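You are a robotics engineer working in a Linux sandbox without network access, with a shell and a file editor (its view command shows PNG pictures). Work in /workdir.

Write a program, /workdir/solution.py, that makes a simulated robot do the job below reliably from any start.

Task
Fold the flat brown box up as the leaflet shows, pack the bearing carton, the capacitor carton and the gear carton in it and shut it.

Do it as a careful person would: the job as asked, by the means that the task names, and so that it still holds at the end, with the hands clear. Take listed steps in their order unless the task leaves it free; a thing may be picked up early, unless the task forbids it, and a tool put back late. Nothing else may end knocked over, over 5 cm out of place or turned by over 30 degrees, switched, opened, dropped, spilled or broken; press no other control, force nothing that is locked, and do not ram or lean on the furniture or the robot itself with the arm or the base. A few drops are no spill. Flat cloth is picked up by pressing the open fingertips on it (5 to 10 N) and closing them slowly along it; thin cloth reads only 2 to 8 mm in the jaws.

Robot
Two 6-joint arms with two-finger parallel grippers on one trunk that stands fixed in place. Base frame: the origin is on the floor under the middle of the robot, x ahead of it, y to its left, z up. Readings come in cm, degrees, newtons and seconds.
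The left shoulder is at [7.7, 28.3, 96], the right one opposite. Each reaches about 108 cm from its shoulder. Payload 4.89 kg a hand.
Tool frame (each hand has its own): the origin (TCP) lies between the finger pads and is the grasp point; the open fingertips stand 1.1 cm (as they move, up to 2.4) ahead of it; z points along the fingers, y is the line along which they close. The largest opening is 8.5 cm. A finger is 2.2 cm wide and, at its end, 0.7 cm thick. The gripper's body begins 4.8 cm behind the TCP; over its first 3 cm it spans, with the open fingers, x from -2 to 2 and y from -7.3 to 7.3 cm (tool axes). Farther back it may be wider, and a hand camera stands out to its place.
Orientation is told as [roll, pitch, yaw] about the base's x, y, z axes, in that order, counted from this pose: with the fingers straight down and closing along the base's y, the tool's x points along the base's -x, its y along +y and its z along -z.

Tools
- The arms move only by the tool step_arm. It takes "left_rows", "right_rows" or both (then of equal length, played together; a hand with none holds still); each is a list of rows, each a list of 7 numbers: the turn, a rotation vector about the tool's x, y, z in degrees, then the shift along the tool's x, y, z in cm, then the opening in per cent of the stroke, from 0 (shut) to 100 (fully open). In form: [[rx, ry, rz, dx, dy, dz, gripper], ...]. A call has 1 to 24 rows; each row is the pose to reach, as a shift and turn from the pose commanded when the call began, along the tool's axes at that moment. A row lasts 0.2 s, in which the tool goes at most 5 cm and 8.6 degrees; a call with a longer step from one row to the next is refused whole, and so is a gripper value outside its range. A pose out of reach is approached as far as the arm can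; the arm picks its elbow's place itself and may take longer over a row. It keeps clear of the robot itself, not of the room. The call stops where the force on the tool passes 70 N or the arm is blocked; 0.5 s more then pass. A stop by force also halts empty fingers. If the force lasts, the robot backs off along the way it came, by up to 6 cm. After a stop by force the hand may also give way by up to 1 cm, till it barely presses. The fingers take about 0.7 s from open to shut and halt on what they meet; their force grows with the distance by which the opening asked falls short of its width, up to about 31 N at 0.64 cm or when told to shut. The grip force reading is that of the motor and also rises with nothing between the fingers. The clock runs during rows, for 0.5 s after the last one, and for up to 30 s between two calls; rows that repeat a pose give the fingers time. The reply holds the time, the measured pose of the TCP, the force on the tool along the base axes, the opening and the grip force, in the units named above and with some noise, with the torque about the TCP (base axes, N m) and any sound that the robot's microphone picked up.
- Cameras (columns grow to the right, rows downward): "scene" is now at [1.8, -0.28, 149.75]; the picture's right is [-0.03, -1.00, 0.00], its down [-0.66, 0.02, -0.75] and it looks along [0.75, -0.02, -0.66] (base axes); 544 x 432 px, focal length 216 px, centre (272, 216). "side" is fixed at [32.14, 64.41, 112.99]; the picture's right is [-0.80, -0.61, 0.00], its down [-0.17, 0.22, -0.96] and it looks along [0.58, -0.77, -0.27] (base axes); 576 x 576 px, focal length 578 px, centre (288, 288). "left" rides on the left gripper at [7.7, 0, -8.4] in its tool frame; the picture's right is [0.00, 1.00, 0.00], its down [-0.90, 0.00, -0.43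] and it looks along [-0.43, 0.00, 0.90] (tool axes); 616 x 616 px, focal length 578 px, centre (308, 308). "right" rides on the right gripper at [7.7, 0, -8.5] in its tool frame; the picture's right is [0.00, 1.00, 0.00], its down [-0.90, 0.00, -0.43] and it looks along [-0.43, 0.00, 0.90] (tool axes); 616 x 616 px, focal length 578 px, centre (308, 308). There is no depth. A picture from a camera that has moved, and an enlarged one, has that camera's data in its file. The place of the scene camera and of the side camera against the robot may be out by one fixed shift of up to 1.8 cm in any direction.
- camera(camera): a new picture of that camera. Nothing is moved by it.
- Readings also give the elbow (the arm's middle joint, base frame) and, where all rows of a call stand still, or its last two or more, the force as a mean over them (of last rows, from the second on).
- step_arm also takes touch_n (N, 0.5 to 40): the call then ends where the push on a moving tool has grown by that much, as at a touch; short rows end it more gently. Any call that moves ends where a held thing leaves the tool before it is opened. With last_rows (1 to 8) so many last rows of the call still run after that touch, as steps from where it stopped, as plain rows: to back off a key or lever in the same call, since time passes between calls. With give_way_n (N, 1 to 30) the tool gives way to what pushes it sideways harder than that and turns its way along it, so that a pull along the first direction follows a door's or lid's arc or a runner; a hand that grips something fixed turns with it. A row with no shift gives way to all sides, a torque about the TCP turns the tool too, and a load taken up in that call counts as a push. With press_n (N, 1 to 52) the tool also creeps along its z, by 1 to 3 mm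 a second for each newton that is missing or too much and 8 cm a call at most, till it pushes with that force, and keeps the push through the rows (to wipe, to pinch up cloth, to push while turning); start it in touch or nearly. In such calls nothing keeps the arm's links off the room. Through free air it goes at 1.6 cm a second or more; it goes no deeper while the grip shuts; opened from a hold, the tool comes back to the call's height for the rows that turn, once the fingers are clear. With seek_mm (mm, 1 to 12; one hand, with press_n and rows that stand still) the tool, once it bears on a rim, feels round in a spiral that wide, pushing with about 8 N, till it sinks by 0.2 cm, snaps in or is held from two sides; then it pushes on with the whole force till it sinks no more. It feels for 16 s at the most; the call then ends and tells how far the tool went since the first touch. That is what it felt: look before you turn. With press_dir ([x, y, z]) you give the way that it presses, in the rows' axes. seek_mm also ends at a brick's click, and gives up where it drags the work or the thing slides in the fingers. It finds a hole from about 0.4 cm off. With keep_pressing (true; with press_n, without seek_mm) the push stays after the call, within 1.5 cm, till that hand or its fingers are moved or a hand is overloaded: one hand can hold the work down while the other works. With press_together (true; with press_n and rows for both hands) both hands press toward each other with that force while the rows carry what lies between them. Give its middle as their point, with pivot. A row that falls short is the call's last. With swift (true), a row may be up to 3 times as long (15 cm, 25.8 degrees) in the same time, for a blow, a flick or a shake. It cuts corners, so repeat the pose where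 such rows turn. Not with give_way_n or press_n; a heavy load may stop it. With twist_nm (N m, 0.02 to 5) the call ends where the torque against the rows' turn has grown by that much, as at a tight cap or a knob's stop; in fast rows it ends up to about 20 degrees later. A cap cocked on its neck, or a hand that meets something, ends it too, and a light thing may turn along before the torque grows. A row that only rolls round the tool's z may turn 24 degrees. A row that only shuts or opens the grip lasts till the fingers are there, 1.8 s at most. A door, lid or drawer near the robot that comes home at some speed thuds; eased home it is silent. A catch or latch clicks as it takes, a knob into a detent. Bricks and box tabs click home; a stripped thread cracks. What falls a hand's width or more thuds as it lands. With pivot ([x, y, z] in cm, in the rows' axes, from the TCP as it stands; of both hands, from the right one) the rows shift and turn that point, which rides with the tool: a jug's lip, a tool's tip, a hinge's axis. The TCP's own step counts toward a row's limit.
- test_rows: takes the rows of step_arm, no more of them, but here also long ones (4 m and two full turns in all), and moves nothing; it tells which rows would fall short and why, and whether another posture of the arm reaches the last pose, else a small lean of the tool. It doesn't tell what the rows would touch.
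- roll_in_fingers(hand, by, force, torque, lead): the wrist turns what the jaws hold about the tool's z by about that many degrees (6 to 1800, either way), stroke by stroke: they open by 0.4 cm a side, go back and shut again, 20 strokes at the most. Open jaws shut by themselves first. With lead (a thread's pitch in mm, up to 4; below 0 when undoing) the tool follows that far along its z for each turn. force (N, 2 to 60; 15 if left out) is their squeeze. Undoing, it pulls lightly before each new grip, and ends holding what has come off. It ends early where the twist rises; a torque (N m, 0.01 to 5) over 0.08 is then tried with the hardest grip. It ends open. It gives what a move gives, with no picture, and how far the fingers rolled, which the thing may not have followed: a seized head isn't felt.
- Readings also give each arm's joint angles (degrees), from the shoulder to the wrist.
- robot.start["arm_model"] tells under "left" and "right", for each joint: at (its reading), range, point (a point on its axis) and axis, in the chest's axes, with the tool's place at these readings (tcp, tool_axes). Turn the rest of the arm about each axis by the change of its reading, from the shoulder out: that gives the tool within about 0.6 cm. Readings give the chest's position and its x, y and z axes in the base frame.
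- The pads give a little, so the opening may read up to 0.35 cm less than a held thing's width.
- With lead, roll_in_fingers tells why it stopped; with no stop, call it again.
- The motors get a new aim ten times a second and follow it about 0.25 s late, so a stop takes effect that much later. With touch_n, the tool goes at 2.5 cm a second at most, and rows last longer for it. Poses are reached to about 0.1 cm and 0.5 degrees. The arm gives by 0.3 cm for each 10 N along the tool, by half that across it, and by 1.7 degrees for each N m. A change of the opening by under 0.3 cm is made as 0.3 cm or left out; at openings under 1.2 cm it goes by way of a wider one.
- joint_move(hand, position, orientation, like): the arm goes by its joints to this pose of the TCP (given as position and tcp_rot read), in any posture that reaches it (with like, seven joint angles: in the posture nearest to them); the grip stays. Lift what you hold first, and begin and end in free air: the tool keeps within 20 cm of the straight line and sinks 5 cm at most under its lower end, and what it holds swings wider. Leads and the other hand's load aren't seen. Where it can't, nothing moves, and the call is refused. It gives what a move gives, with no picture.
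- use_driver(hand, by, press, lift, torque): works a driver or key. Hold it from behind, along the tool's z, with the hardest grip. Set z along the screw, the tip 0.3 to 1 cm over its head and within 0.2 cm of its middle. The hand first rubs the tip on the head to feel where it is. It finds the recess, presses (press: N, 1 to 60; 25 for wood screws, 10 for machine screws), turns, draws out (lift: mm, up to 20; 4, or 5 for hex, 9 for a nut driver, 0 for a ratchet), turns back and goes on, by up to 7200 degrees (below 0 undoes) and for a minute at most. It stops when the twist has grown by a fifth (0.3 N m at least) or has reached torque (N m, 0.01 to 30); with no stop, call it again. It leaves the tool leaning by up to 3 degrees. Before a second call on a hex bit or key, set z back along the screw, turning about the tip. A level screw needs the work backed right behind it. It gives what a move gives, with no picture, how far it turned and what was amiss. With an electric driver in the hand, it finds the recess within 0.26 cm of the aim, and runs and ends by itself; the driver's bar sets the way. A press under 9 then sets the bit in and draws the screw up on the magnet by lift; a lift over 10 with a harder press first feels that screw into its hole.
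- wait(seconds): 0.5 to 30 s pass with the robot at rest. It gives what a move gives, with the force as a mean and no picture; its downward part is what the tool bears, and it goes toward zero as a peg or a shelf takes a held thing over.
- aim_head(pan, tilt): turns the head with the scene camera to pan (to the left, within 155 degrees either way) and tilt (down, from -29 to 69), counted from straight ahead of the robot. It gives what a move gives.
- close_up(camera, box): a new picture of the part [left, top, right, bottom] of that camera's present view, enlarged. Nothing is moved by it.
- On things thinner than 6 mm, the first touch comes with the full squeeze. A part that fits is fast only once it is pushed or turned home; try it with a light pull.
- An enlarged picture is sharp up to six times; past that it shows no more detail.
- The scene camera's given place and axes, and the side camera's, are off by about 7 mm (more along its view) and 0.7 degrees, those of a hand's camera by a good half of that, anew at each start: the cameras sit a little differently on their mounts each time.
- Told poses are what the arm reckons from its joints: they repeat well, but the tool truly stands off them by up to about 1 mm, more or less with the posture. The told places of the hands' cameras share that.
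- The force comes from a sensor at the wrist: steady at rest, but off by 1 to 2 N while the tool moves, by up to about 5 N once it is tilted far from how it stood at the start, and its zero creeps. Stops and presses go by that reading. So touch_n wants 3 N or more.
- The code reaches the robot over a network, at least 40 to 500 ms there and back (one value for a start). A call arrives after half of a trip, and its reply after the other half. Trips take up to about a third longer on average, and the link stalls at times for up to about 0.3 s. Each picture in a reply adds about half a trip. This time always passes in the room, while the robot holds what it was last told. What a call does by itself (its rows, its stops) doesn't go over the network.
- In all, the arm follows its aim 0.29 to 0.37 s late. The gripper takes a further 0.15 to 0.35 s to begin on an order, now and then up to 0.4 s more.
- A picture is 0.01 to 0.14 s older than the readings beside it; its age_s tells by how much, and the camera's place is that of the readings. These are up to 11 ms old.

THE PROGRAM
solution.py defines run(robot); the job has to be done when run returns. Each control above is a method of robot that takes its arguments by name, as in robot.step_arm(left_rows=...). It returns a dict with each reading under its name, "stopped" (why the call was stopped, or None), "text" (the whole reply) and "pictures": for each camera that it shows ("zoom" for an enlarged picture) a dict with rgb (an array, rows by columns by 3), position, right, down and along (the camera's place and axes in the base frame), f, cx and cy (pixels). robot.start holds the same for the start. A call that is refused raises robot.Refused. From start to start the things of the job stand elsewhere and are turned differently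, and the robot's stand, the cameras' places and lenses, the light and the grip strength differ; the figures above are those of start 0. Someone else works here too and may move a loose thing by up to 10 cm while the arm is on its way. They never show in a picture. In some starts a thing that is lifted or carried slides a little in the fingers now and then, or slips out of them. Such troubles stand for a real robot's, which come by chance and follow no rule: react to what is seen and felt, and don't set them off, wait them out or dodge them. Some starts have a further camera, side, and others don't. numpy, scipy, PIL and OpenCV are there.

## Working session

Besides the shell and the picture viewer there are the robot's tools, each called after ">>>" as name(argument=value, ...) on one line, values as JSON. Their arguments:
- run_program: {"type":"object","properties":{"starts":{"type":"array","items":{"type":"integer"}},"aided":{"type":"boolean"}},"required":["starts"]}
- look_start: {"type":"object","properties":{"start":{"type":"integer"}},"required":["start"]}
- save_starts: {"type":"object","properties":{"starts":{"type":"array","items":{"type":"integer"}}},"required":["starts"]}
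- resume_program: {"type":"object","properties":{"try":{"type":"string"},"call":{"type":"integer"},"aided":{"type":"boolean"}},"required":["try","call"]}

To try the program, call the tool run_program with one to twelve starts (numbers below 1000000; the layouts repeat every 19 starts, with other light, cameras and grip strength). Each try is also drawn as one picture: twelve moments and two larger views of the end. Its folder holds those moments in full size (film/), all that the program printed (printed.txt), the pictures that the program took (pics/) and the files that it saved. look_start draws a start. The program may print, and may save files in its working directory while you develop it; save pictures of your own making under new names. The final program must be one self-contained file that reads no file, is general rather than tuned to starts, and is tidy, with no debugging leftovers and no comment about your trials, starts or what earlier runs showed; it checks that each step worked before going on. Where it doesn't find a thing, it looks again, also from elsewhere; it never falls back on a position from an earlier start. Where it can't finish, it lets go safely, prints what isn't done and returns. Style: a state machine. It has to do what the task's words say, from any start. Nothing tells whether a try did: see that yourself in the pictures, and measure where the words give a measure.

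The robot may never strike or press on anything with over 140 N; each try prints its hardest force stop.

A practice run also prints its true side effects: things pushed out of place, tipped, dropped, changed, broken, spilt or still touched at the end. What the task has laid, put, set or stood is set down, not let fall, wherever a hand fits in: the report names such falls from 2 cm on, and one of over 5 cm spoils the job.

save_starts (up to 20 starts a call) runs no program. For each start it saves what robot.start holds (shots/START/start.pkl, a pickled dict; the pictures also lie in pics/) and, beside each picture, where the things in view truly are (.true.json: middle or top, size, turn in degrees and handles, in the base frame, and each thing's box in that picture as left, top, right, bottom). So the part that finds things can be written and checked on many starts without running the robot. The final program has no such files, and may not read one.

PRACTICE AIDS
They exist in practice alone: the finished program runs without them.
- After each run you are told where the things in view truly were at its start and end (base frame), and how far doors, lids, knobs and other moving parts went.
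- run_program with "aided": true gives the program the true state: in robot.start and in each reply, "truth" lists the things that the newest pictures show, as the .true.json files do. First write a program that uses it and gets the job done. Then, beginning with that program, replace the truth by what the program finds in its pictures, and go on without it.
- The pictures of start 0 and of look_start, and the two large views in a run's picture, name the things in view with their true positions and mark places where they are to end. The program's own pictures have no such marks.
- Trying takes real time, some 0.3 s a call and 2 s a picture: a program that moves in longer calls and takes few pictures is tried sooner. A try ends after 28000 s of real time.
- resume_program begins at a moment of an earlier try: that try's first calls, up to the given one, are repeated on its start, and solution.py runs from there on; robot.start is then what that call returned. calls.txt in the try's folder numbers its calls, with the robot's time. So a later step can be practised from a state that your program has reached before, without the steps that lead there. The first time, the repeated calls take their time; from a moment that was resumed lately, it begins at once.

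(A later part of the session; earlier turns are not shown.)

```bash
cd /workdir/dev && wc -l *.py && cat opt.py && cat job.py
```

```text
     4 callat.py
   273 core.py
    10 d1.py
    32 d2.py
   100 devarms.py
    59 deveyes.py
    17 e1.py
    18 e2.py
    19 e3.py
    30 e4.py
    31 e5.py
     6 ed.py
    18 evalall.py
    57 evalrun.py
   218 eyes.py
   243 eyes2.py
   280 fold.py
   665 job.py
    70 lib.py
    19 lint.py
   139 model.py
    15 mont.py
     1 opt.py
    48 plan.py
    29 reach.py
    13 rect.py
     7 t1.py
    32 t10.py
    26 t11.py
    18 t12.py
    35 t13.py
     5 t14.py
    15 t2.py
    16 t3.py
    29 t4.py
    17 t5.py
    20 t6.py
    13 t7.py
    14 t8.py
    28 t9.py
    18 x_drop.py
    35 x_roll.py
  2742 total
OPT.update(resume='056_start304', state='raise_back_wall', visits=2); PEEK[:]='scene',(0,-10,6)


# ---------------------------------------------------------------- the job

SLOTS = {"bearing": vec(-4.9, -0.2, CARD), "capacitor": vec(0.2, -0.2, CARD), "gear": vec(5.1, -0.2, CARD)}
# Where to look for a carton, in this order: u, v, the hand's turn and its greatest lean.
POSTS = (22, -15, 0, 30), (0, 0, 0, 30), (20, 10, 0, 30), (12, 2, -90, 0), (20, -38, 0, 30), (2, -26, 0, 30), (2, 22, 0, 30)
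PARKED = {LEFT: tip_at(vec(-6, 26, 24), UPRIGHT), RIGHT: tip_at(vec(-6, -44, 24), UPRIGHT)}
BLANK_ENDS = {LEFT: (vec(0, 18.2, 0), -V), RIGHT: (vec(0, -32.3, 0), V)}
AHEAD = vec(70, 0, 76)  # about where a bench's top is, for the first look
WORK_PLACE = 72.3, 16.5  # as far out as the arms can fold, and so far left that the raised lid leaves room to pick
OTHER = {LEFT: RIGHT, RIGHT: LEFT}
TRIES = 6


def side_on(point, push):
    """The pose of upright shut fingers with their flat side, which does not climb a cut edge, at a point."""
    return tip_against(point, attitude(90 * push[1]), push)


def on_front_wall(lean=35):
    """The left hand's pose with the end of its fingers on the front wall's outer top corner."""
    axes = attitude(-90, lean, V)
    return tip_at(vec(0, 8.3, 5.1) - 0.55 * axes[:, 0], axes)


def behind_lid(wall, lid, radius, lean):
    """The right hand's pose with its fingertips on the lid's outer face."""
    return Crease.of("lid", {"back wall": wall}).tip_on(lid, radius, attitude(90, lean, -V))


def inner_crease(wall, roll):
    """The inner wall's crease, with its angles counted from the bench."""
    crease = Crease.of("inner wall", {"front wall": wall, "inner wall": roll})
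    return Crease(crease.point, crease.length, V)


def above(grasp, height=10.0):
    """The pose from which a grasp is approached: half way back along the fingers, the rest straight up."""
    drawn = grasp.drawn_back(min(5.0, height / 2))
    return drawn.moved((grasp.place[2] + height - drawn.place[2]) * Z)


def between(*states, count=6):
    """Even steps through a list of states, without the first."""
    return [state for a, b in zip(states, states[1:]) for state in np.linspace(a, b, count + 1)[1:]]


HOLDS = {
    "floor": (RIGHT, tip_at(vec(0, -3, CARD + 0.35), attitude(0, 35, -V)), 26),
    "front wall": (LEFT, on_front_wall(), 22),
    "tray": (LEFT, tip_at(vec(0, -1, CARD + 0.45), attitude(-90, 28, V)), 30),
}


class Job:
    """The states of the job. Each does its step, checks it and names the state that comes next."""

    def __init__(self, robot):
        self.arms = Arms(robot)
        self.eyes = Eyes(robot, self.arms)
        self.aside = {hand: [Pose([48, y, self.arms.aim[hand].place[2] + 3], UPRIGHT)] for hand, y in ((LEFT, 42), (RIGHT, -42))}
        self.box = None
        self.angles = {name: 0.0 for name in RANGES}
        self.unsure = set()  # creases that were worked on since the last look
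        self.last_worked, self.worked = set(), set()
        self.bench_edge = None
        self.locked = False
        self.held_at = None
        self.cartons = {}
        self.waiting = list(CARTONS)
        self.carrier = self.carton_in_hand = None

    # ------------------------------------------------------------ moving and looking

    def at(self, hand):
        return self.box.inverse() @ self.arms.aim[hand]

    def go(self, hand, *poses, **options):
        """Moves a hand through poses given in the box frame."""
        self.arms.go(hand, *[self.box @ pose for pose in poses], **options)

    def feel(self, hand, shift, **options):
        return self.arms.feel(hand, self.box.axes @ shift, **options)

    def way(self, hand, goal, height):
        """Up and across to above the goal, with the fingertips no lower than height; in the base frame."""
        here = self.at(hand)
        way = [here.moved((height - here.tip[2]) * Z)] if here.tip[2] < height - 0.5 else []
        return [self.box @ pose for pose in way + [goal.moved(max(0.0, height - goal.tip[2]) * Z)]]

    def travel(self, hand, goal, height=9.0):
        """Goes to the goal over the box, feeling its way down for the last stretch."""
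        self.arms.fly({hand: self.way(hand, goal, height)})
        if goal.tip[2] < height:
            self.go(hand, goal, pace=0.5, touch_n=8)

    def park(self, *hands):
        self.arms.fly({hand: self.way(hand, PARKED[hand], 12) for hand in hands})

    def look(self, hand, u=0.0, v=0.0, axes=UPRIGHT):
        """Takes a hand's camera over a point of the box and measures where the box and its panels are."""
        self.travel(hand, tip_at(vec(u, v, 2), axes).drawn_back(21), height=12)
        self.measure(hand)

    def measure(self, hand):
        self.worked |= self.unsure
        self.box, self.angles = self.eyes.measure(hand, self.box, self.angles, self.unsure, self.worked)
        self.last_worked, self.unsure = self.unsure or self.last_worked, set()

    def expect(self, name, low, high=180):
        if not low <= self.angles[name] <= high:
            raise Trouble(f"the {name} stands at {self.angles[name]:.0f} degrees")

    def hold(self, place):
        """Presses the box down with one hand, which goes on pressing while the other works."""
        if self.held_at != place:
            hand, pose, force = HOLDS[place]
            self.held_at = None
            self.travel(hand, pose.moved(0.8 * Z))
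            if not self.feel(hand, -1.5 * Z, force=4, pace=0.2):
                raise Trouble(f"the {place} is not under the holding hand")
            self.arms.press(hand, force)
            self.held_at = place

    def let_go(self):
        """Sets down what is carried and takes both hands off the box, the holding one last."""
        if self.carrier and self.arms.measured(self.carrier).gap > self.arms.aim[self.carrier].gap + 0.5:
            self.arms.feel(self.carrier, -25 * Z, pace=0.4)
        for hand in (LEFT, RIGHT) if self.held_at == "floor" else (RIGHT, LEFT):
            gap = self.arms.measured(hand).gap
            if gap > 0.15:  # a front wall that is not locked springs open, and would wedge in narrow jaws
                self.arms.grip(hand, min(STROKE, gap + 1.5) if self.locked else STROKE)
            if self.box and self.at(hand).tip[2] < 21:
                self.arms.move({hand: [self.arms.aim[hand].drawn_back(8)]}, pace=2.0)
        self.held_at = self.carrier = None
        if self.box:
            self.park(*HANDS)

    # ------------------------------------------------------------ ways of folding

    def lower_beside(self, hand, edge):
        """Lowers the fingertips by a panel's edge to just over the bench, or deeper where the panel stands out over it."""
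        if self.feel(hand, -(self.at(hand).tip[2] + 0.4) * Z):
            self.go(hand, self.at(hand).moved(0.04 * Z))
        elif (self.box @ edge)[0] > self.bench_edge - 1.6:
            self.go(hand, self.at(hand).moved(0.45 * Z))

    def pry_up(self, hand, name, crease, squeeze=0.75, angle=53):
        """Lifts a panel that lies flat, by the friction of the fingertips on its cut edge."""
        self.unsure.add(name)
        edge = crease.back(0, crease.length)
        self.travel(hand, side_on(edge + 0.8 * crease.out + 0.7 * Z, -crease.out))
        self.lower_beside(hand, edge)
        if not self.feel(hand, -1.6 * crease.out):
            raise Trouble("a panel's edge is not where it was seen")
        show(self, 'edge', [hand])  #DEV
        start, radius = self.at(hand), crease.length - squeeze
        arc = [start.moved(radius * crease.along(angle * share) - crease.length * crease.out)
               for share in (0, 0, 0.15, 0.35, 0.55, 0.78, 1, 1)]
        self.go(hand, *arc, *[arc[-1].moved(by * crease.along(angle)) for by in (0.4, squeeze + 1.5)], pace=4.5)

    def sweep(self, hand, crease, rest, angle, seconds):
        """Folds a panel that stands off by rest degrees up to angle, holds it there and lets it go."""
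        self.travel(hand, crease.pushing(rest).moved(1.3 * crease.out), height=7)
        self.go(hand, *[crease.pushing(a) for a in steps(rest, angle, 9)], pace=1.0)
        self.arms.wait(seconds)
        show(self, 'swept', [hand]); self.peek()  #DEV
        away = crease.pushing(90).moved((crease.length * cos(0.58 * angle - 14) + 0.5) * crease.out)
        self.go(hand, *[crease.pushing(a) for a in steps(angle, 90, 14)], away, away.moved(4 * Z), pace=1.5)

    def fold_flat_panel(self, hand, name, place, wanted, angle, seconds, pry_v=0.0, sweep_v=0.0):
        """Pries a panel off the bench and folds it past square, so far that it springs back to wanted."""
        if self.angles[name] >= wanted:
            return
        self.hold(place)
        crease = Crease.of(name, self.angles, v=pry_v)
        spot = 0.5 * crease.point[0], crease.point[1]
        if self.angles[name] < 11:
            self.pry_up(hand, name, crease)
            self.look(hand, *spot)
            self.expect(name, 11)
        self.unsure |= family({name})
        self.sweep(hand, Crease.of(name, self.angles, v=sweep_v), self.angles[name] - 3, angle, seconds)
        self.look(hand, *spot)
        self.expect(name, wanted)

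    def swing_ear(self, hand, side, end, axes):
        """Swings an ear in round its upright crease, well past square."""
        name = f"{NAME[side]} {end} ear"
        self.unsure |= {name, f"{NAME[side]} side"}
        crease = Crease.of(name, self.angles, u=10.05 * side)
        radius = crease.length - 1.2
        self.travel(hand, crease.tip_on(0, radius, axes).moved(2.8 * side * U), height=7)
        self.go(hand, *[crease.tip_on(a, radius, axes) for a in [*steps(0, 165, 10), *[165] * 10]], pace=1.5)
        back = [crease.tip_on(a, radius, axes) for a in steps(165, 75, 15)]
        self.go(hand, *back, back[-1].moved(5 * Z), pace=1.5)

    def square_side(self, side):
        """Nudges a side back upright, which the folding of its ear has leant outward."""
        crease = Crease.of(f"{NAME[side]} side", self.angles, v=1.0)
        clear, home = (tip_against(crease.back(a, 3.4), UPRIGHT, -crease.out) for a in (58, 97))
        self.travel(LEFT, clear, height=6.5)
        self.go(LEFT, *[home] * 6, clear, clear.moved(4 * Z), pace=0.6)

    # ------------------------------------------------------------ states: folding

    def seek_blank(self):
        """Looks for the blank with the head, ahead and to either side, and then from above with each hand."""
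        for camera, y in ("scene", 0), ("scene", 45), ("scene", -45), (LEFT, 4), (RIGHT, -14):
            if camera == 'scene' and OPT.get('blind'): continue  #DEV
            self.eyes.forget_cameras()
            point = AHEAD + y * V
            if camera == "scene":
                self.eyes.face(point)
                view = self.eyes.close_up(point, 60)
            else:
                self.arms.fly({camera: [Pose([47, y, 134], UPRIGHT, STROKE)]})
                view = self.eyes.view(camera)
                self.arms.fly(self.aside)
            if blank := self.eyes.find_blank(view, point):
                if y:
                    self.eyes.face(AHEAD)
                return blank
        raise Trouble("the blank is nowhere to be seen")

    def survey(self):
        """Finds the blank and the bench's edge, and learns how the cameras sit on their mounts."""
        self.arms.fly(self.aside)
        self.box = self.seek_blank()
        views = [self.eyes.close_up(self.box @ vec(0, -7, 0), 34)]
        for yaw, lean, outward in ((-80, 24, 1.0), (80, 10, 0.0), (0, 10, 0.0)):
            poses = {hand: tip_at(vec(0, v, 0), attitude(way * yaw, lean, way * outward * V - U)).drawn_back(23)
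                     for hand, v, way in ((LEFT, 9, 1), (RIGHT, -22, -1))}
            self.arms.fly({hand: [self.box @ pose] for hand, pose in poses.items()})
            views += [self.eyes.view(hand) for hand in HANDS]
        self.box = self.eyes.calibrate(views, self.box)
        self.bench_edge = self.eyes.find_bench_edge(self.box)
        return "place_blank"

    def place_blank(self):
        """Takes the blank lightly between the fingertips at its two ends and slides it to the work place."""
        def beside(hand, gap, height):
            end, inward = BLANK_ENDS[hand]
            return side_on(end - gap * inward + height * Z, inward)

        def squeeze(gap):
            self.arms.fly({hand: [self.box @ beside(hand, gap, level[hand])] * 4 for hand in HANDS}, pace=0.7)
            return (self.arms.force(LEFT) - self.arms.force(RIGHT)) @ self.box.axes[:, 1] / 2

        self.arms.fly({hand: self.way(hand, beside(hand, 1.8, 0), 6) for hand in HANDS})
        was = self.box
        self.measure(LEFT)
        if max(np.linalg.norm(was @ end - self.box @ end) for end, _ in BLANK_ENDS.values()) > 1.5:
            raise Trouble("the blank has been moved")
        if self.arms.move({hand: [self.box @ beside(hand, 1.8, 1.2)] for hand in HANDS}, pace=0.5, touch_n=8):
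            raise Trouble("something lies beside the blank")
        felt = {hand: self.arms.aim[hand].tip[2] for hand in HANDS if self.feel(hand, -2.2 * Z, pace=0.15)}
        if not felt:
            raise Trouble("the bench is not at the height where it was seen")
        self.box = self.eyes.settle(self.box, np.mean(list(felt.values())))
        level = {hand: felt.get(hand, self.box.place[2]) - self.box.place[2] + 0.05 for hand in HANDS}
        show(self, 'bench'); print(felt)  #DEV
        squeeze(1.8)
        idle = squeeze(0.5)
        gap = next((gap for gap in np.arange(0.05, -0.5, -0.05) if squeeze(gap) - idle > 2), None)
        show(self, f'squeezed {gap} {idle}')  #DEV
        if gap is None:
            raise Trouble("the blank is not between the hands")
        goal = level_pose(min(self.bench_edge + 10, WORK_PLACE[0]), WORK_PLACE[1], self.box.place[2], 0)
        self.arms.fly({hand: [pose @ beside(hand, gap, level[hand]) for pose in self.box.toward(goal, 16)] for hand in HANDS})
        self.box = goal
        show(self, 'carried')  #DEV
        self.arms.fly({hand: [goal @ beside(hand, 0.9, height) for height in (level[hand], 10)] for hand in HANDS}, pace=2.5)
        self.look(LEFT)
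        off = goal.inverse() @ self.box
        if abs(off.place[0]) > 1.2 or abs(off.place[1]) > 2 or abs(off.yaw) > 3:
            raise Trouble("the blank slipped on the way")
< truncated lines 324-421 >
...the tabs have not clicked into their slots")
        return "fold_back_ears"

    def fold_back_ears(self):
        self.hold("front wall")
        axes = attitude(0, 10, -V)
        for side, word in reversed(NAME.items()):
            if self.angles[f"{word} back ear"] < 78:
                self.swing_ear(RIGHT, side, "back", axes)
                self.look(RIGHT, 2 * side, -8, axes)
                self.expect(f"{word} back ear", 78)
        return "raise_back_wall"

    def look_at_lid(self):
        self.look(RIGHT, -4, -12, attitude(-60, 8, -V))

    def raise_back_wall(self):
        """Hooks the fingertips under the near wing, which stands out over the bench's edge, and swings the lid up by it."""
        def under_wing(wall):
            axes = attitude(0, 40, -U)
            edge = panel_poses(ORIGIN, {"back wall": wall})["near wing"] @ vec(-12.25, -20, -HALF)
            return tip_at(edge - axes @ vec(-1.1, 0.65, -1.4), axes)

        rest = self.angles["back wall"]
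        if rest < 30:
            self.hold("tray")
            self.unsure |= {"back wall", "lid"}
            start = under_wing(rest).moved(-0.5 * Z)
            self.travel(RIGHT, start.moved(-2.5 * U))
            show(self, 'beside'); self.peek()  #DEV
            self.go(RIGHT, start, pace=0.5, touch_n=8)
            show(self, 'under'); self.peek()  #DEV
            self.go(RIGHT, *[under_wing(wall) for wall in steps(rest, 97, 4)])
            self.arms.wait(25)
            show(self, 'raised'); self.peek()  #DEV
            self.go(RIGHT, *[under_wing(wall) for wall in steps(97, 40, 5)], under_wing(40).moved(-4 * U))
            self.look_at_lid()
            self.expect("back wall", 30)
        return "fold_lid_edges"

    def bend_lid_edge(self, name, wanted, point, way, seconds):
        """Takes a wing or the flap in the jaws at a point and turns it so far that it springs back to wanted.

        Each step of the way gives the back wall's angle, the panel's angle and the fingers' heading on the panel.
        """
        def jaws(wall, angle, heading, gap=0.0):
            panel = panel_poses(ORIGIN, {**self.angles, "back wall": wall, name: angle})[name]
            return panel @ tip_at(point, turn(Z, heading) @ attitude(0, 90, -V)).drawn_back(-1.2).opened(gap)

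        if self.angles[name] >= wanted:
            return
        self.hold("tray")
        rest = self.angles["back wall"], self.angles[name], 0
        self.unsure |= {name, "back wall", "lid"}
        start = jaws(*rest, 3.5)
        self.travel(RIGHT, start.drawn_back(6), height=start.drawn_back(6).tip[2] + 3)
        self.go(RIGHT, start, pace=0.6, touch_n=6)
        show(self, 'around'); self.peek()  #DEV
        if not 0.1 < self.arms.grip(RIGHT, 0) < 0.7:
            raise Trouble(f"the {name} is not in the jaws")
        last = rest
        for state in way:
            self.go(RIGHT, *[jaws(*step) for step in between(last, state, count=8)], swing=5.0)
            show(self, f'at {state}'); self.peek()  #DEV
            last = state
        self.arms.wait(seconds)
        show(self, 'held'); self.peek()  #DEV
        end = 45, wanted + 18, last[2]
        self.go(RIGHT, *[jaws(*step) for step in between(last, end)], swing=5.0)
        self.arms.grip(RIGHT, 3.0)
        self.go(RIGHT, jaws(*end, 3.0).drawn_back(7))
        self.look_at_lid()
        self.expect(name, wanted)

    def fold_lid_edges(self):
        """Folds the wings and then the flap, which is left springy to hold the lid shut."""
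        for side, word in NAME.items():
            way = (35, 92, 0), (30, 105, 68 * side), (30, 108, 60 * side), (25, 145, 60 * side)
            self.bend_lid_edge(f"{word} wing", 76, vec(11.2 * side, -25.2, 0), way, 25)
        self.bend_lid_edge("flap", 44, vec(0, -31, 0), [(20, 110, 0)], 0.5)
        self.held_at = None
        self.park(*HANDS)
        return "find_carton"

    # ------------------------------------------------------------ states: packing and shutting

    def room(self, hand, way, name):
        """How near the arm comes to the box and the other cartons at poses in the base frame; less than any if out of reach."""
        things = [pose @ PANELS[part].rim for part, pose in panel_poses(self.box, self.angles).items() if part != "floor"]
        things = np.vstack(things + [carton.rim() for other, carton in self.cartons.items() if other != name])
        postures = [self.arms.posture(hand, pose) for pose in way]
        if any(posture is None for posture in postures):
            return -np.inf
        balls = np.vstack([self.arms.balls(hand, posture, way[0].gap) for posture in postures])
        return (np.linalg.norm(things[:, None] - balls[:, :3], axis=2) - balls[:, 3]).min()

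    def plan_grasp(self, name):
        """The hand, its pose and the width to take a carton by: its ends if it can be, leant as the reach asks for."""
        carton, plans = self.cartons[name], []
        for hand, crosswise in product(HANDS, (0, 1)):
            yaw = (carton.pose.yaw + 90 * crosswise + 90) % 180 - 90
            toward, width = turn(Z, yaw) @ -U, carton.size[1 - crosswise]
            for lean in range(0, 43, 3):
                grasp = tip_at(carton.pose.place + (0.45 + 1.1 * sin(lean)) * Z - 0.8 * sin(lean) * toward,
                               attitude(yaw, lean, toward), width).opened(width + 1.8)
                if (room := self.room(hand, [grasp, above(grasp)], name)) > -np.inf:
                    awkward = lean + abs(yaw) / 4 + 12 * (hand == RIGHT) + 40 * crosswise * np.ptp(carton.size[:2])
                    cost = awkward - 25 * min(room, 1.2)
                    plans.append((cost, hand, grasp if room > 0 else grasp.opened(width + 0.9), width))
                    print('   plan', hand, crosswise, round(yaw), lean, round(room, 1), round(cost))  #DEV
                    break
        if not plans:
            raise Trouble(f"the {name} carton is out of reach")
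        return min(plans, key=lambda plan: plan[0])[1:]

    def plan_carry(self, hand, name, down):
        """The lowest way round the raised lid and over the far side, to above the pose down; in the box frame."""
        ways = []
        for height, axes in product((8.5, 11, 15, 19, 23), (down.axes, attitude(0, 24, -U))):
            lifted = above(self.at(hand), height)
            gate = Pose(down.place + vec(13, -2, height + 0.5) - SLOTS[name], axes, down.gap)
            way = [lifted, *lifted.toward(gate, 6), *gate.toward(down.moved(height * Z), 2), down.moved(5.5 * Z)]
            ways.append((self.room(hand, [self.box @ pose for pose in way], name), way))
            if ways[-1][0] > 1:
                break
        print('   carry', [round(w[0], 2) for w in ways])  #DEV
        return max(ways, key=lambda way: way[0])[1]

    def spot(self, name, view, middle, half, share=0.7):
        """Notes where a view shows a carton. Tells whether it does."""
        carton = self.eyes.find_carton(name, view, middle, half, self.bench_edge, share)
        if carton:
            self.cartons[name] = carton
        return carton is not None

    def in_slot(self, name):
        corners = self.box.inverse() @ self.cartons[name].rim()
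        return bool(np.abs(corners[:, 0]).max() < 7.9 and np.abs(corners[:, 1] + 0.5).max() < 6.9 and corners[:, 2].max() < 4.8
                    and abs(corners[:, 0].mean() - SLOTS[name][0]) < 1.1)

    def find_carton(self):
        """Looks for the next carton behind the box, then in it and all round it."""
        name = self.waiting[0]
        for u, v, yaw, lean in POSTS:
            point = self.box @ vec(u, v, 0)
            hand = LEFT if point[1] > -5 else RIGHT
            post = tip_at(vec(u, v, 0), attitude(yaw, np.clip(point[0] - 68, 0, lean), -U)).drawn_back(30)
            self.arms.fly({hand: self.way(hand, post, 24), OTHER[hand]: self.way(OTHER[hand], PARKED[OTHER[hand]], 24)})
            view = self.eyes.view(hand)
            if [self.spot(other, view, point, 25) for other in self.waiting][0]:
                return "check_carton" if self.in_slot(name) else "pick_carton"
        raise Trouble(f"the {name} carton is nowhere to be seen")

    def pick_carton(self):
        """Takes the carton, after a last look from close by."""
        name = self.waiting[0]
        hand, grasp, width = self.plan_grasp(name)
        self.arms.fly({OTHER[hand]: self.way(OTHER[hand], PARKED[OTHER[hand]], 24)})
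        self.arms.fly({hand: self.way(hand, self.box.inverse() @ above(grasp), 22)})
        self.arms.go(hand, above(grasp), pace=0.5, touch_n=8)
        was = self.cartons[name]
        if not self.spot(name, self.eyes.view(hand), was.pose.place, 12, 0.5) or not self.cartons[name].lies_like(was):
            raise Trouble(f"the {name} carton has been moved")
        carton = self.cartons[name]
        grasp = carton.pose @ (was.pose.inverse() @ grasp)
        self.arms.fly({hand: [above(grasp), above(grasp, 4.0)]}, pace=2.0)
        self.arms.go(hand, grasp, pace=0.5, touch_n=5)
        gap = self.arms.grip(hand, width - 1.2)
        show(self, 'gripped', [hand]); snap(self, hand)  #DEV
        if abs(gap - width + 0.1) > 0.5:
            raise Trouble(f"the {name} carton is not in the jaws")
        self.carrier, self.carton_in_hand = hand, self.arms.aim[hand].inverse() @ carton.pose
        return "put_carton_in"

    def put_carton_in(self):
        name, hand, held = self.waiting[0], self.carrier, self.at(self.carrier)
        axes = attitude(0, min(22, np.degrees(np.arccos(min(1, -held.axes[2, 2])))), -U)
        down = Pose(SLOTS[name] - axes @ self.carton_in_hand.place, axes, held.gap)
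        self.go(hand, *self.plan_carry(hand, name, down), pace=2.0, swing=5.0)
        show(self, 'over', [hand]); snap(self, hand); self.peek()  #DEV
        if not self.feel(hand, -6.3 * Z, force=4, pace=0.3) or self.at(hand).place[2] > down.place[2] + 1.9:
            raise Trouble(f"the {name} carton does not come down on the box's floor")
        show(self, 'down', [hand]); self.peek()  #DEV
        self.arms.grip(hand, self.arms.measured(hand).gap + 1.0)
        self.carrier = None
        self.go(hand, self.at(hand).drawn_back(3), self.at(hand).drawn_back(3).moved(9 * Z), pace=1.5)
        return "check_carton"

    def check_carton(self):
        """Looks into the box, where all that was packed so far has to lie in its place."""
        self.arms.fly({RIGHT: self.way(RIGHT, PARKED[RIGHT], 24)})
        self.look(LEFT, -1, 0, attitude(0, 4, V))
        view = self.eyes.view(LEFT)
        packed = [name for name in CARTONS if name not in self.waiting[1:]]
        amiss = [name for name in packed if not (self.spot(name, view, self.box @ SLOTS[name], 10) and self.in_slot(name))]
        self.waiting = amiss + self.waiting[1:]
        if amiss:
            raise Trouble(f"the {amiss[0]} carton does not lie in its place")
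        return "find_carton" if self.waiting else "shut_lid"

    def shut_lid(self):
        """The right hand lowers the lid while the left one holds the box and tucks the flap in."""
        def lower(*states, pace=0.5):
            self.go(RIGHT, *[behind_lid(*state) for state in between(*states)], pace=pace, touch_n=14)
            show(self, 'lowered'); self.peek()  #DEV

        def rock(first, last):
            self.arms.press(LEFT, 15, *[self.box @ on_front_wall(lean).moved(slip) for lean in steps(first, last, 3)])
            show(self, 'rocked'); self.peek()  #DEV

        self.travel(RIGHT, PARKED[RIGHT], height=24)
        self.hold("front wall")
        self.measure(RIGHT)
        self.unsure = {"back wall", "lid", "flap"}
        wall, lid = self.angles["back wall"] - 10, self.angles["lid"]
        start = behind_lid(wall, lid, 12.5, 55)
        self.travel(RIGHT, start.moved(-9 * V), height=20)
        self.go(RIGHT, start)
        lower((wall, lid, 12.5, 55), (70, lid, 11, 55), (90, lid, 8.5, 50), (90, 64, 9.5, 32))
        slip = self.at(LEFT).place - on_front_wall().place
        rock(35, 0)
        lower((90, 64, 9.5, 32), (90, 70, 9.6, 31), pace=0.4)
        rock(0, 12)  # makes way for the lid's edge, while the fingertips still guide the flap
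        lower((90, 70, 9.6, 31), (90, 79, 9.7, 30), pace=0.4)
        self.held_at = None
        off = self.at(LEFT).moved(2.5 * Z + 1.5 * V)  # outward too, for the lid's edge now overhangs the fingertips
        self.arms.fly({LEFT: [self.box @ off, self.box @ off.moved(4 * Z + 16 * V)]}, pace=1.5)
        show(self, 'left'); self.peek()  #DEV
        lower((90, 79, 9.7, 30), (90, 91, 10, 15), pace=0.3)
        self.arms.wait(4)
        self.go(RIGHT, self.at(RIGHT).moved(2 * Z), pace=0.4)
        self.angles.update({"back wall": 88, "lid": 92, "flap": 88})
        self.unsure = {"lid", "near wing", "far wing"}
        self.look(RIGHT, 0, -2, attitude(90, 0))
        self.expect("lid", 88, 100)
        for word in NAME.values():
            self.expect(f"{word} wing", 45)
        return "withdraw"

    def withdraw(self):
        self.park(*HANDS)
        return None

    def recover(self, state):
        """Lets go after a trouble and looks at the box anew. Names the state to go on with."""
        self.let_go()
        if state in ("survey", "place_blank"):
            return "survey"
        self.unsure |= self.last_worked | (self.worked & {"back wall"})
        self.look(LEFT)
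        return "find_carton" if state.endswith(("carton", "carton_in")) else state


STEPS = {
    "survey": "finding the blank",
    "place_blank": "laying the blank ready",
    "fold_sides": "folding up the sides",
    "fold_front_ears": "turning in the front ears",
    "raise_front_wall": "raising the front wall",
    "lock_front_wall": "locking the front wall",
    "fold_back_ears": "turning in the back ears",
    "raise_back_wall": "raising the back wall",
    "fold_lid_edges": "folding the lid's wings and flap",
    "find_carton": "finding the cartons",
    "pick_carton": "picking the cartons",
    "put_carton_in": "putting the cartons in",
    "check_carton": "checking the cartons",
    "shut_lid": "shutting the lid",
    "withdraw": "taking the hands away",
}


def run(robot):
    dev_prepare(robot)  #DEV
    job, state, troubled, failures = Job(robot), "survey", False, Counter()
    job, state = dev_start(job, state)  #DEV
    while state and failures[state] < TRIES:
        try:
            if dev_state(job, state, troubled): return  #DEV
            state, troubled = job.recover(state) if troubled else getattr(job, state)(), False
        except (Trouble, robot.Refused) as trouble:
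            print(f"Trouble with {STEPS[state]}: {trouble}.")
            failures[state] += 1
            troubled = True
    if state:
        with suppress(Trouble, robot.Refused):
            job.let_go()
        print("Not done:", ", ".join(list(STEPS.values())[list(STEPS).index(state):]) + ".")
    else:
        print("The box is folded, packed and shut.")
```

```bash
cd /workdir/dev && cat core.py model.py && cat final.sh mk.sh lid.sh lastlog.sh
```

```text
"""Folds the flat mailer box, packs three cartons in it and shuts it.

Box frame: the origin is on the bench under the middle of the box's floor, u runs across the
blank (away from the robot), v along it (from the lid to the front wall), z up. Lengths in cm.
"""
from collections import Counter
from contextlib import suppress
from copy import copy
from itertools import product

import numpy as np
import cv2
from scipy.spatial.transform import Rotation

HANDS = LEFT, RIGHT = "left", "right"
STROKE = 8.5
U, V, Z = np.eye(3)


class Trouble(Exception):
    """A step did not work as it should."""


# ---------------------------------------------------------------- geometry

def vec(*values):
    return np.array(values, float)


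def unit(a):
    return a / np.linalg.norm(a)


def turn(axis, degrees):
    return Rotation.from_rotvec(np.radians(degrees) * unit(axis)).as_matrix()


def sin(degrees):
    return np.sin(np.radians(degrees))


def cos(degrees):
    return np.cos(np.radians(degrees))


def steps(first, last, size):
    return np.linspace(first, last, int(np.ceil(abs(last - first) / size)) + 1)


UPRIGHT = np.diag([-1.0, 1.0, -1.0])  # tool axes with the fingers straight down


def attitude(yaw=0.0, lean=0.0, toward=V):
    """Tool axes: fingers down, turned by yaw, then the wrist leant toward a level direction."""
    return turn(np.cross(Z, toward), lean) @ turn(Z, yaw) @ UPRIGHT


def tip_reach(gap):
    """How far the fingertips stand ahead of the TCP at this opening."""
    return float(np.interp(gap, [0, 2.5, 4, 5.1, 6.5, 7.5, 8.5], [2.33, 2.32, 2.18, 1.99, 1.68, 1.38, 1.02]))


class Pose:
    """A place and axes, and for a hand the opening of its fingers."""

    def __init__(self, place, axes, gap=0.0):
        self.place, self.axes, self.gap = np.array(place, float), axes, gap

    def __matmul__(self, other):
        if isinstance(other, Pose):
            return Pose(self @ other.place, self.axes @ other.axes, other.gap)
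        return np.asarray(other) @ self.axes.T + self.place

    def inverse(self):
        return Pose(-self.axes.T @ self.place, self.axes.T)

    def moved(self, shift):
        return Pose(self.place + shift, self.axes, self.gap)

    def drawn_back(self, by):
        return self.moved(-by * self.axes[:, 2])

    def opened(self, gap):
        return Pose(self.place, self.axes, gap)

    def toward(self, goal, count):
        """So many poses in even steps from this one to goal."""
        spin = Rotation.from_matrix(self.axes.T @ goal.axes).as_rotvec()
        return [Pose(self.place + share * (goal.place - self.place),
                     self.axes @ Rotation.from_rotvec(share * spin).as_matrix(), goal.gap)
                for share in np.arange(1, count + 1) / count]

    def angle_to(self, other):
        return np.degrees(Rotation.from_matrix(self.axes.T @ other.axes).magnitude())

    @property
    def yaw(self):
        return np.degrees(np.arctan2(self.axes[1, 0], self.axes[0, 0]))

    @property
    def tip(self):
        return self @ vec(0, 0, tip_reach(self.gap))


ORIGIN = Pose(vec(0, 0, 0), np.eye(3))


def level_pose(x, y, z, yaw):
    return Pose([x, y, z], turn(Z, yaw))


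def tip_at(point, axes, gap=0.0, finger=0):
    """The hand's pose that brings the middle of the fingertips, or one pad's end, to a point."""
    return Pose(point - axes @ vec(0, finger * gap / 2, tip_reach(gap)), axes, gap)


def tip_against(point, axes, push):
    """The pose in which the shut fingers' leading corner, seen along push, is at a point."""
    along = axes.T @ push
    corner = np.clip(along[:2] / 0.15, -1, 1) * vec(1.05, 0.6)
    return tip_at(point - axes[:, :2] @ corner, axes)


# ---------------------------------------------------------------- arms

WRIST = 24.2  # from the TCP back to the middle of the wrist


class Arms:
    """Moves the hands through poses in the base frame and keeps track of what was commanded."""

    def __init__(self, robot):
        self.robot = robot
        self.reading = robot.start
        self.model = robot.start["arm_model"]
        self.chest = Pose(robot.start["chest position"], np.array(robot.start["chest axes"]).T)
        self.aim = {hand: self.measured(hand) for hand in HANDS}
        self.heard_click = False

    def measured(self, hand):
        axes = Rotation.from_euler("xyz", self.reading[hand + "_tcp_rot"], degrees=True).as_matrix()
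        gap = min(STROKE, self.reading[hand + "_finger_gap"])
        return Pose(self.reading[hand + "_position"], axes @ UPRIGHT, gap)

    def force(self, hand):
        return np.array(self.reading.get(hand + "_mean force", self.reading[hand + "_wrist_force"]))

    def joint_angles(self, hand):
        return np.array(self.reading[hand + "_joint angles"])

    def chain(self, hand, angles):
        """A point and the direction of each joint's axis, and the tool's pose, at these joint angles."""
        model, pose, joints, axes = self.model[hand], self.chest, [], []
        for at, point, axis, angle in zip(model["at"], np.array(model["point"]), np.array(model["axis"]), angles):
            joints.append(pose @ point)
            axes.append(pose.axes @ axis)
            if axis.any():
                spin = turn(axis, angle - at)
                pose = pose @ Pose(point - spin @ point, spin)
        return np.array(joints), np.array(axes), pose @ Pose(model["tcp"], np.array(model["tool_axes"]).T)

    def posture(self, hand, goal):
        """Joint angles that reach the goal with the elbow still a little bent, or None."""
        low, high = np.array(self.model[hand]["range"]).T
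        low[3] += 11
        angles = self.joint_angles(hand)
        for _ in range(30):
            joints, axes, tool = self.chain(hand, angles)
            miss = np.append(goal.place - tool.place, 20 * Rotation.from_matrix(goal.axes @ tool.axes.T).as_rotvec())
            if np.linalg.norm(miss) < 0.05:
                return angles
            rates = np.hstack([np.cross(axes, tool.place - joints), 20 * axes]).T
            step = np.degrees(np.linalg.lstsq(rates, miss, rcond=None)[0])
            angles = np.clip(angles + step * min(1, 15 / np.abs(step).max()), low, high)
        return None

    def balls(self, hand, angles, gap):
        """The arm's outline as balls, one row of x, y, z and radius for each."""
        joints, _, tool = self.chain(hand, angles)
        balls = [(tool @ vec(0, side * (gap / 2 + out), z), radius) for side in (-1, 1)
                 for out, z, radius in ((0.3, 1.3, 1.3), (0.5, -0.7, 1.4), (1.3, -3, 2.0))]
        balls += [(tool @ vec(0, side * 5, -6.3), 2.3) for side in (-1, 1)]
        balls += [(tool @ vec(0, 0, z), 4.3) for z in (-8, -12, -16, -20, -24, -27)]
        balls += [(tool @ vec(8.2, 0, -9.6), 2.2), (tool @ vec(5.5, 0, -13), 1.5)]
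        wrist = tool @ vec(0, 0, -WRIST)
        for start, end, radius in ((wrist, wrist + 1.3 * (joints[5] - wrist), 4.3), (joints[5], joints[4], 4.3),
                                   (joints[4], joints[3], 5.0), (joints[3], joints[1], 7.0)):
            balls += [(point, radius) for point in np.linspace(start, end, int(np.linalg.norm(end - start) / 3) + 2)]
        return np.array([[*point, radius] for point, radius in balls])

    def _path(self, hand, poses, pace, swing):
        path, last = [], self.aim[hand]
        for pose in poses:
            rows = max(np.linalg.norm(pose.place - last.place) / pace, last.angle_to(pose) / swing, 0.01)
            path += last.toward(pose, int(np.ceil(rows)))
            last = pose
        return path

    def _rows(self, hand, path):
        back = self.aim[hand].inverse()
        rows = []
        for pose in path:
            step = back @ pose
            spin = Rotation.from_matrix(step.axes).as_rotvec(degrees=True)
            rows.append([*spin.tolist(), *step.place.tolist(), float(np.clip(100 * pose.gap / STROKE, 0, 100))])
        return rows

    def _stopped_at(self, hand, path):
        """After a stop the commanded pose lies on the path, as far along as the tool got."""
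        here = self.measured(hand)
        best, least = here.opened(self.aim[hand].gap), 0.5
        for start, end in zip([self.aim[hand]] + path, path):
            line = end.place - start.place
            share = np.clip((here.place - start.place) @ line / max(line @ line, 1e-9), 0, 1)
            place = start.place + share * line
            if np.linalg.norm(place - here.place) < least:
                spin = Rotation.from_matrix(start.axes.T @ end.axes).as_rotvec()
                best = Pose(place, start.axes @ Rotation.from_rotvec(spin * share).as_matrix(), end.gap)
                least = np.linalg.norm(place - here.place)
        return best

    def move(self, plans, pace=3.5, swing=8.0, **options):
        """Plays a list of poses for each hand in plans. Tells why it was stopped, or None."""
        paths = {hand: self._path(hand, poses, pace, swing) for hand, poses in plans.items()}
        count = max(map(len, paths.values()))
        for path in paths.values():
            path += [path[-1]] * (count - len(path))
        size = int(np.ceil(count / np.ceil(count / 24)))
        for first in range(0, count, size):
            parts = {hand: path[first:first + size] for hand, path in paths.items()}
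            rows = {hand + "_rows": self._rows(hand, part) for hand, part in parts.items()}
            self.reading = self.robot.step_arm(**rows, **options)
            self.heard_click |= "click" in self.reading["text"]
            stopped = self.reading["stopped"]
            self.note(plans, options)  #DEV
            for hand, part in parts.items():
                self.aim[hand] = self._stopped_at(hand, part) if stopped else part[-1]
            if stopped:
                return stopped
        return None

    def go(self, hand, *poses, **options):
        stopped = self.move({hand: list(poses)}, **options)
        if stopped:
            raise Trouble(f"the {hand} arm was stopped ({stopped})")

    def fly(self, plans, **options):
        """Moves one hand or both to poses in free air, where the readings tell what is commanded."""
        stopped = self.move(plans, **options)
        if stopped:
            raise Trouble(f"the arms were stopped ({stopped})")
        for hand in plans:
            here, aim = self.measured(hand), self.aim[hand]
            self.aim[hand] = Pose(here.place if np.linalg.norm(here.place - aim.place) > 0.2 else aim.place,
                                  here.axes if here.angle_to(aim) > 0.7 else aim.axes, aim.gap)

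    def feel(self, hand, shift, force=3.0, pace=0.12):
        """Moves by shift at the most, until the hand meets something. Tells whether it did."""
        return bool(self.move({hand: [self.aim[hand].moved(shift)]}, pace=pace, touch_n=force))

    def press(self, hand, force, *poses):
        """Presses straight down, on the spot or through the poses, and goes on pressing after the call."""
        aim = self.aim[hand]
        self.go(hand, *(poses or [aim] * 8), pace=0.6, swing=3.0, press_n=force, keep_pressing=True,
                press_dir=(-aim.axes.T @ Z).tolist())

    def grip(self, hand, gap):
        """Sets the opening and tells how wide the fingers then stand."""
        self.move({hand: [self.aim[hand].opened(gap)]})
        return self.measured(hand).gap

    def wait(self, seconds):
        self.reading = self.robot.wait(seconds=seconds)


# ---------------------------------------------------------------- the blank

CARD = 0.3
HALF = CARD / 2
NEAR, FAR = -1, 1
NAME = {NEAR: "near", FAR: "far"}


def across(root, end, root_half, end_half):
    """The outline of a panel that hangs on a crease across the blank."""
    return [(-root_half, root), (root_half, root), (end_half, end), (-end_half, end)]


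class Panel:
    """A convex piece of the flat blank. Its outline begins with the crease that it hangs on."""

    def __init__(self, parent, outline, side=FAR):
        corners = np.array([(side * u, v, 0.0) for u, v in outline])
        if np.cross(corners[1] - corners[0], corners[2] - corners[1])[2] < 0:
            corners = np.roll(corners[::-1], 2, axis=0)
        self.parent, self.corners = parent, corners
        spans = np.roll(corners, -1, axis=0) - corners
        self.runs = spans / np.linalg.norm(spans, axis=1, keepdims=True)
        self.outward = np.cross(self.runs, Z)
        self.depth = ((corners[0] - corners) @ self.outward[0]).max()
        counts = np.maximum(1, (np.linalg.norm(spans, axis=1) / 0.7).astype(int))
        self.edge = np.repeat(np.arange(len(corners)), counts)
        shares = np.concatenate([(np.arange(count) + 0.5) / count for count in counts])
        self.rim = corners[self.edge] + shares[:, None] * spans[self.edge]

    def folded(self, angle):
        spin = turn(self.runs[0], angle)
        return Pose(self.corners[0] - spin @ self.corners[0], spin)

    def holds(self, points, margin=0.0):
        return (points @ self.outward.T < (self.corners * self.outward).sum(axis=1) + margin).all(axis=1)

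    def on_crease(self, points):
        offsets = points - self.corners[0]
        along, length = offsets @ self.runs[0], np.linalg.norm(self.corners[1] - self.corners[0])
        return (np.abs(offsets @ self.outward[0]) < 0.1) & (along > 0) & (along < length)


PANELS = {
    "floor": Panel(None, across(-8.15, 8.15, 8.65, 8.65)),
    "front wall": Panel("floor", across(8.15, 12.95, 8.75, 8.75)),
    "wall top": Panel("front wall", across(12.95, 13.64, 8.35, 8.35)),
    "inner wall": Panel("wall top", across(13.64, 18.2, 8.35, 8.05)),
    "back wall": Panel("floor", across(-8.15, -12.97, 8.6, 8.6)),
    "lid": Panel("back wall", across(-12.97, -28.26, 8.25, 8.25)),
    "flap": Panel("lid", across(-28.26, -32.3, 7.7, 6.45)),
}
for which, word in NAME.items():
    PANELS.update({
        f"{word} side": Panel("floor", [(8.65, -7.85), (8.65, 7.85), (13.45, 7.85), (13.45, -7.85)], which),
        f"{word} front ear": Panel(f"{word} side", [(8.95, 7.82), (13.25, 7.82), (13.25, 11.8),
                                                    (12.2, 13.75), (8.95, 13.75)], which),
        f"{word} back ear": Panel(f"{word} side", [(8.95, -7.82), (13.25, -7.82), (13.25, -11.35),
                                                   (12.2, -13.3), (8.95, -13.3)], which),
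        f"{word} wing": Panel("lid", [(8.2, -27.62), (8.2, -13.57), (8.9, -13.72), (9.65, -14.17), (10.5, -15.07),
                                      (11.4, -16.37), (12.25, -17.97), (12.25, -26.02)], which),
        f"{word} tab": Panel("inner wall", [(3.1, 18.2), (6.3, 18.2), (6.3, 18.5), (3.1, 18.5)], which),
    })


CARTONS = {"bearing": vec(4.4, 4.4, 2.4), "capacitor": vec(3.4, 5.8, 2.6), "gear": vec(4.0, 5.2, 2.2)}


def panel_poses(box, angles):
    """Where each panel's middle plane is. The inner wall's angle counts both creases of the wall's top."""
    roll = angles.get("inner wall", 0.0)
    top = max(roll / 4, roll - 90)
    angles = {**angles, "wall top": top, "inner wall": roll - top}
    poses = {"floor": box @ ORIGIN.moved(HALF * Z)}
    for name, panel in PANELS.items():
        if panel.parent:
            poses[name] = poses[panel.parent] @ panel.folded(angles.get(name, 0.0))
    return poses


class Crease:
    """A crease seen end on: a point of it, its panel's length, and the panel's way at 0 and 90 degrees."""

    def __init__(self, point, length, out, up=Z):
        self.point, self.length, self.out, self.up = point, length, out, up

    @classmethod
    def of(cls, name, angles, u=0.0, v=0.0):
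        """The crease that a panel hangs on, in the box frame, next to the flat blank's point u, v."""
        panel = PANELS[name]
        parent = panel_poses(ORIGIN, angles)[panel.parent]
        root, run = panel.corners[0], panel.runs[0]
        return cls(parent @ (root + (vec(u, v, 0) - root) @ run * run), panel.depth,
                   parent.axes @ -panel.outward[0], parent.axes @ Z)

    def along(self, angle):
        return cos(angle) * self.out + sin(angle) * self.up

    def ahead(self, angle):
        """The direction in which the panel moves as it is folded."""
        return self.along(angle + 90)

    def back(self, angle, radius):
        """A point on the panel's outer face."""
        return self.point + radius * self.along(angle) - HALF * self.ahead(angle)

    def tip_on(self, angle, radius, axes):
        """The hand's pose with its shut fingertips on the panel's outer face."""
        return tip_against(self.back(angle, radius), axes, self.ahead(angle))

    def pushing(self, angle):
        """The pose in which upright shut fingers hold the panel of a level crease at this angle."""
        if angle > 90:
            return self.tip_on(angle, self.length - 1.4, UPRIGHT)
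        corner = self.back(angle, self.length) - 1.4 * Z - 0.55 * cos(angle) ** 2 * self.out
        return tip_against(np.maximum(corner, [-np.inf, -np.inf, CARD]), UPRIGHT, -self.out)


RANGES = {"front wall": (0, 92), "inner wall": (0, 186), "back wall": (0, 92), "lid": (-10, 98), "flap": (0, 105),
          **{f"{word} {part}": span for word in NAME.values()
             for part, span in (("side", (0, 100)), ("front ear", (-30, 110)), ("back ear", (-30, 110)), ("wing", (0, 110)))}}


class Carton:
    """Where a carton's underside is, and its width, length and height as it lies."""

    def __init__(self, pose, size):
        self.pose, self.size = pose, size

    def rim(self):
        """Points round the edge of its top."""
        width, length, height = self.size
        return self.pose @ (Panel(None, across(-length / 2, length / 2, width / 2, width / 2)).rim + height * Z)

    def lies_like(self, other):
        return bool((self.size == other.size).all() and np.linalg.norm(self.pose.place - other.pose.place) < 2
                    and self.pose.angle_to(other.pose) < 15)
#!/bin/bash
cd /workdir/dev; cat core.py model.py eyes.py eyes2.py job.py | grep -v '#DEV' > /workdir/solution.py
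python3 -m py_compile /workdir/solution.py && python3 lint.py /workdir/solution.py
#!/bin/bash
cd /workdir/dev; cat core.py model.py eyes.py eyes2.py job.py deveyes.py devarms.py opt.py > /workdir/solution.py; python3 -m py_compile /workdir/solution.py
#!/bin/bash
./lastlog.sh 330 | sed -E 's/ (nS|fS|nFE|fFE|FW|WT|IW)=-?[0-9]+//g; s/ unseen:.*//; s/\| l tip[^F]*F/| lF/'
#!/bin/bash
cd /workdir/runs; for d in $(ls -d $(ls | tail -1 | cut -c1-3)*); do echo "## $d"; cut -c1-${1:-220} $d/log.txt; done
```

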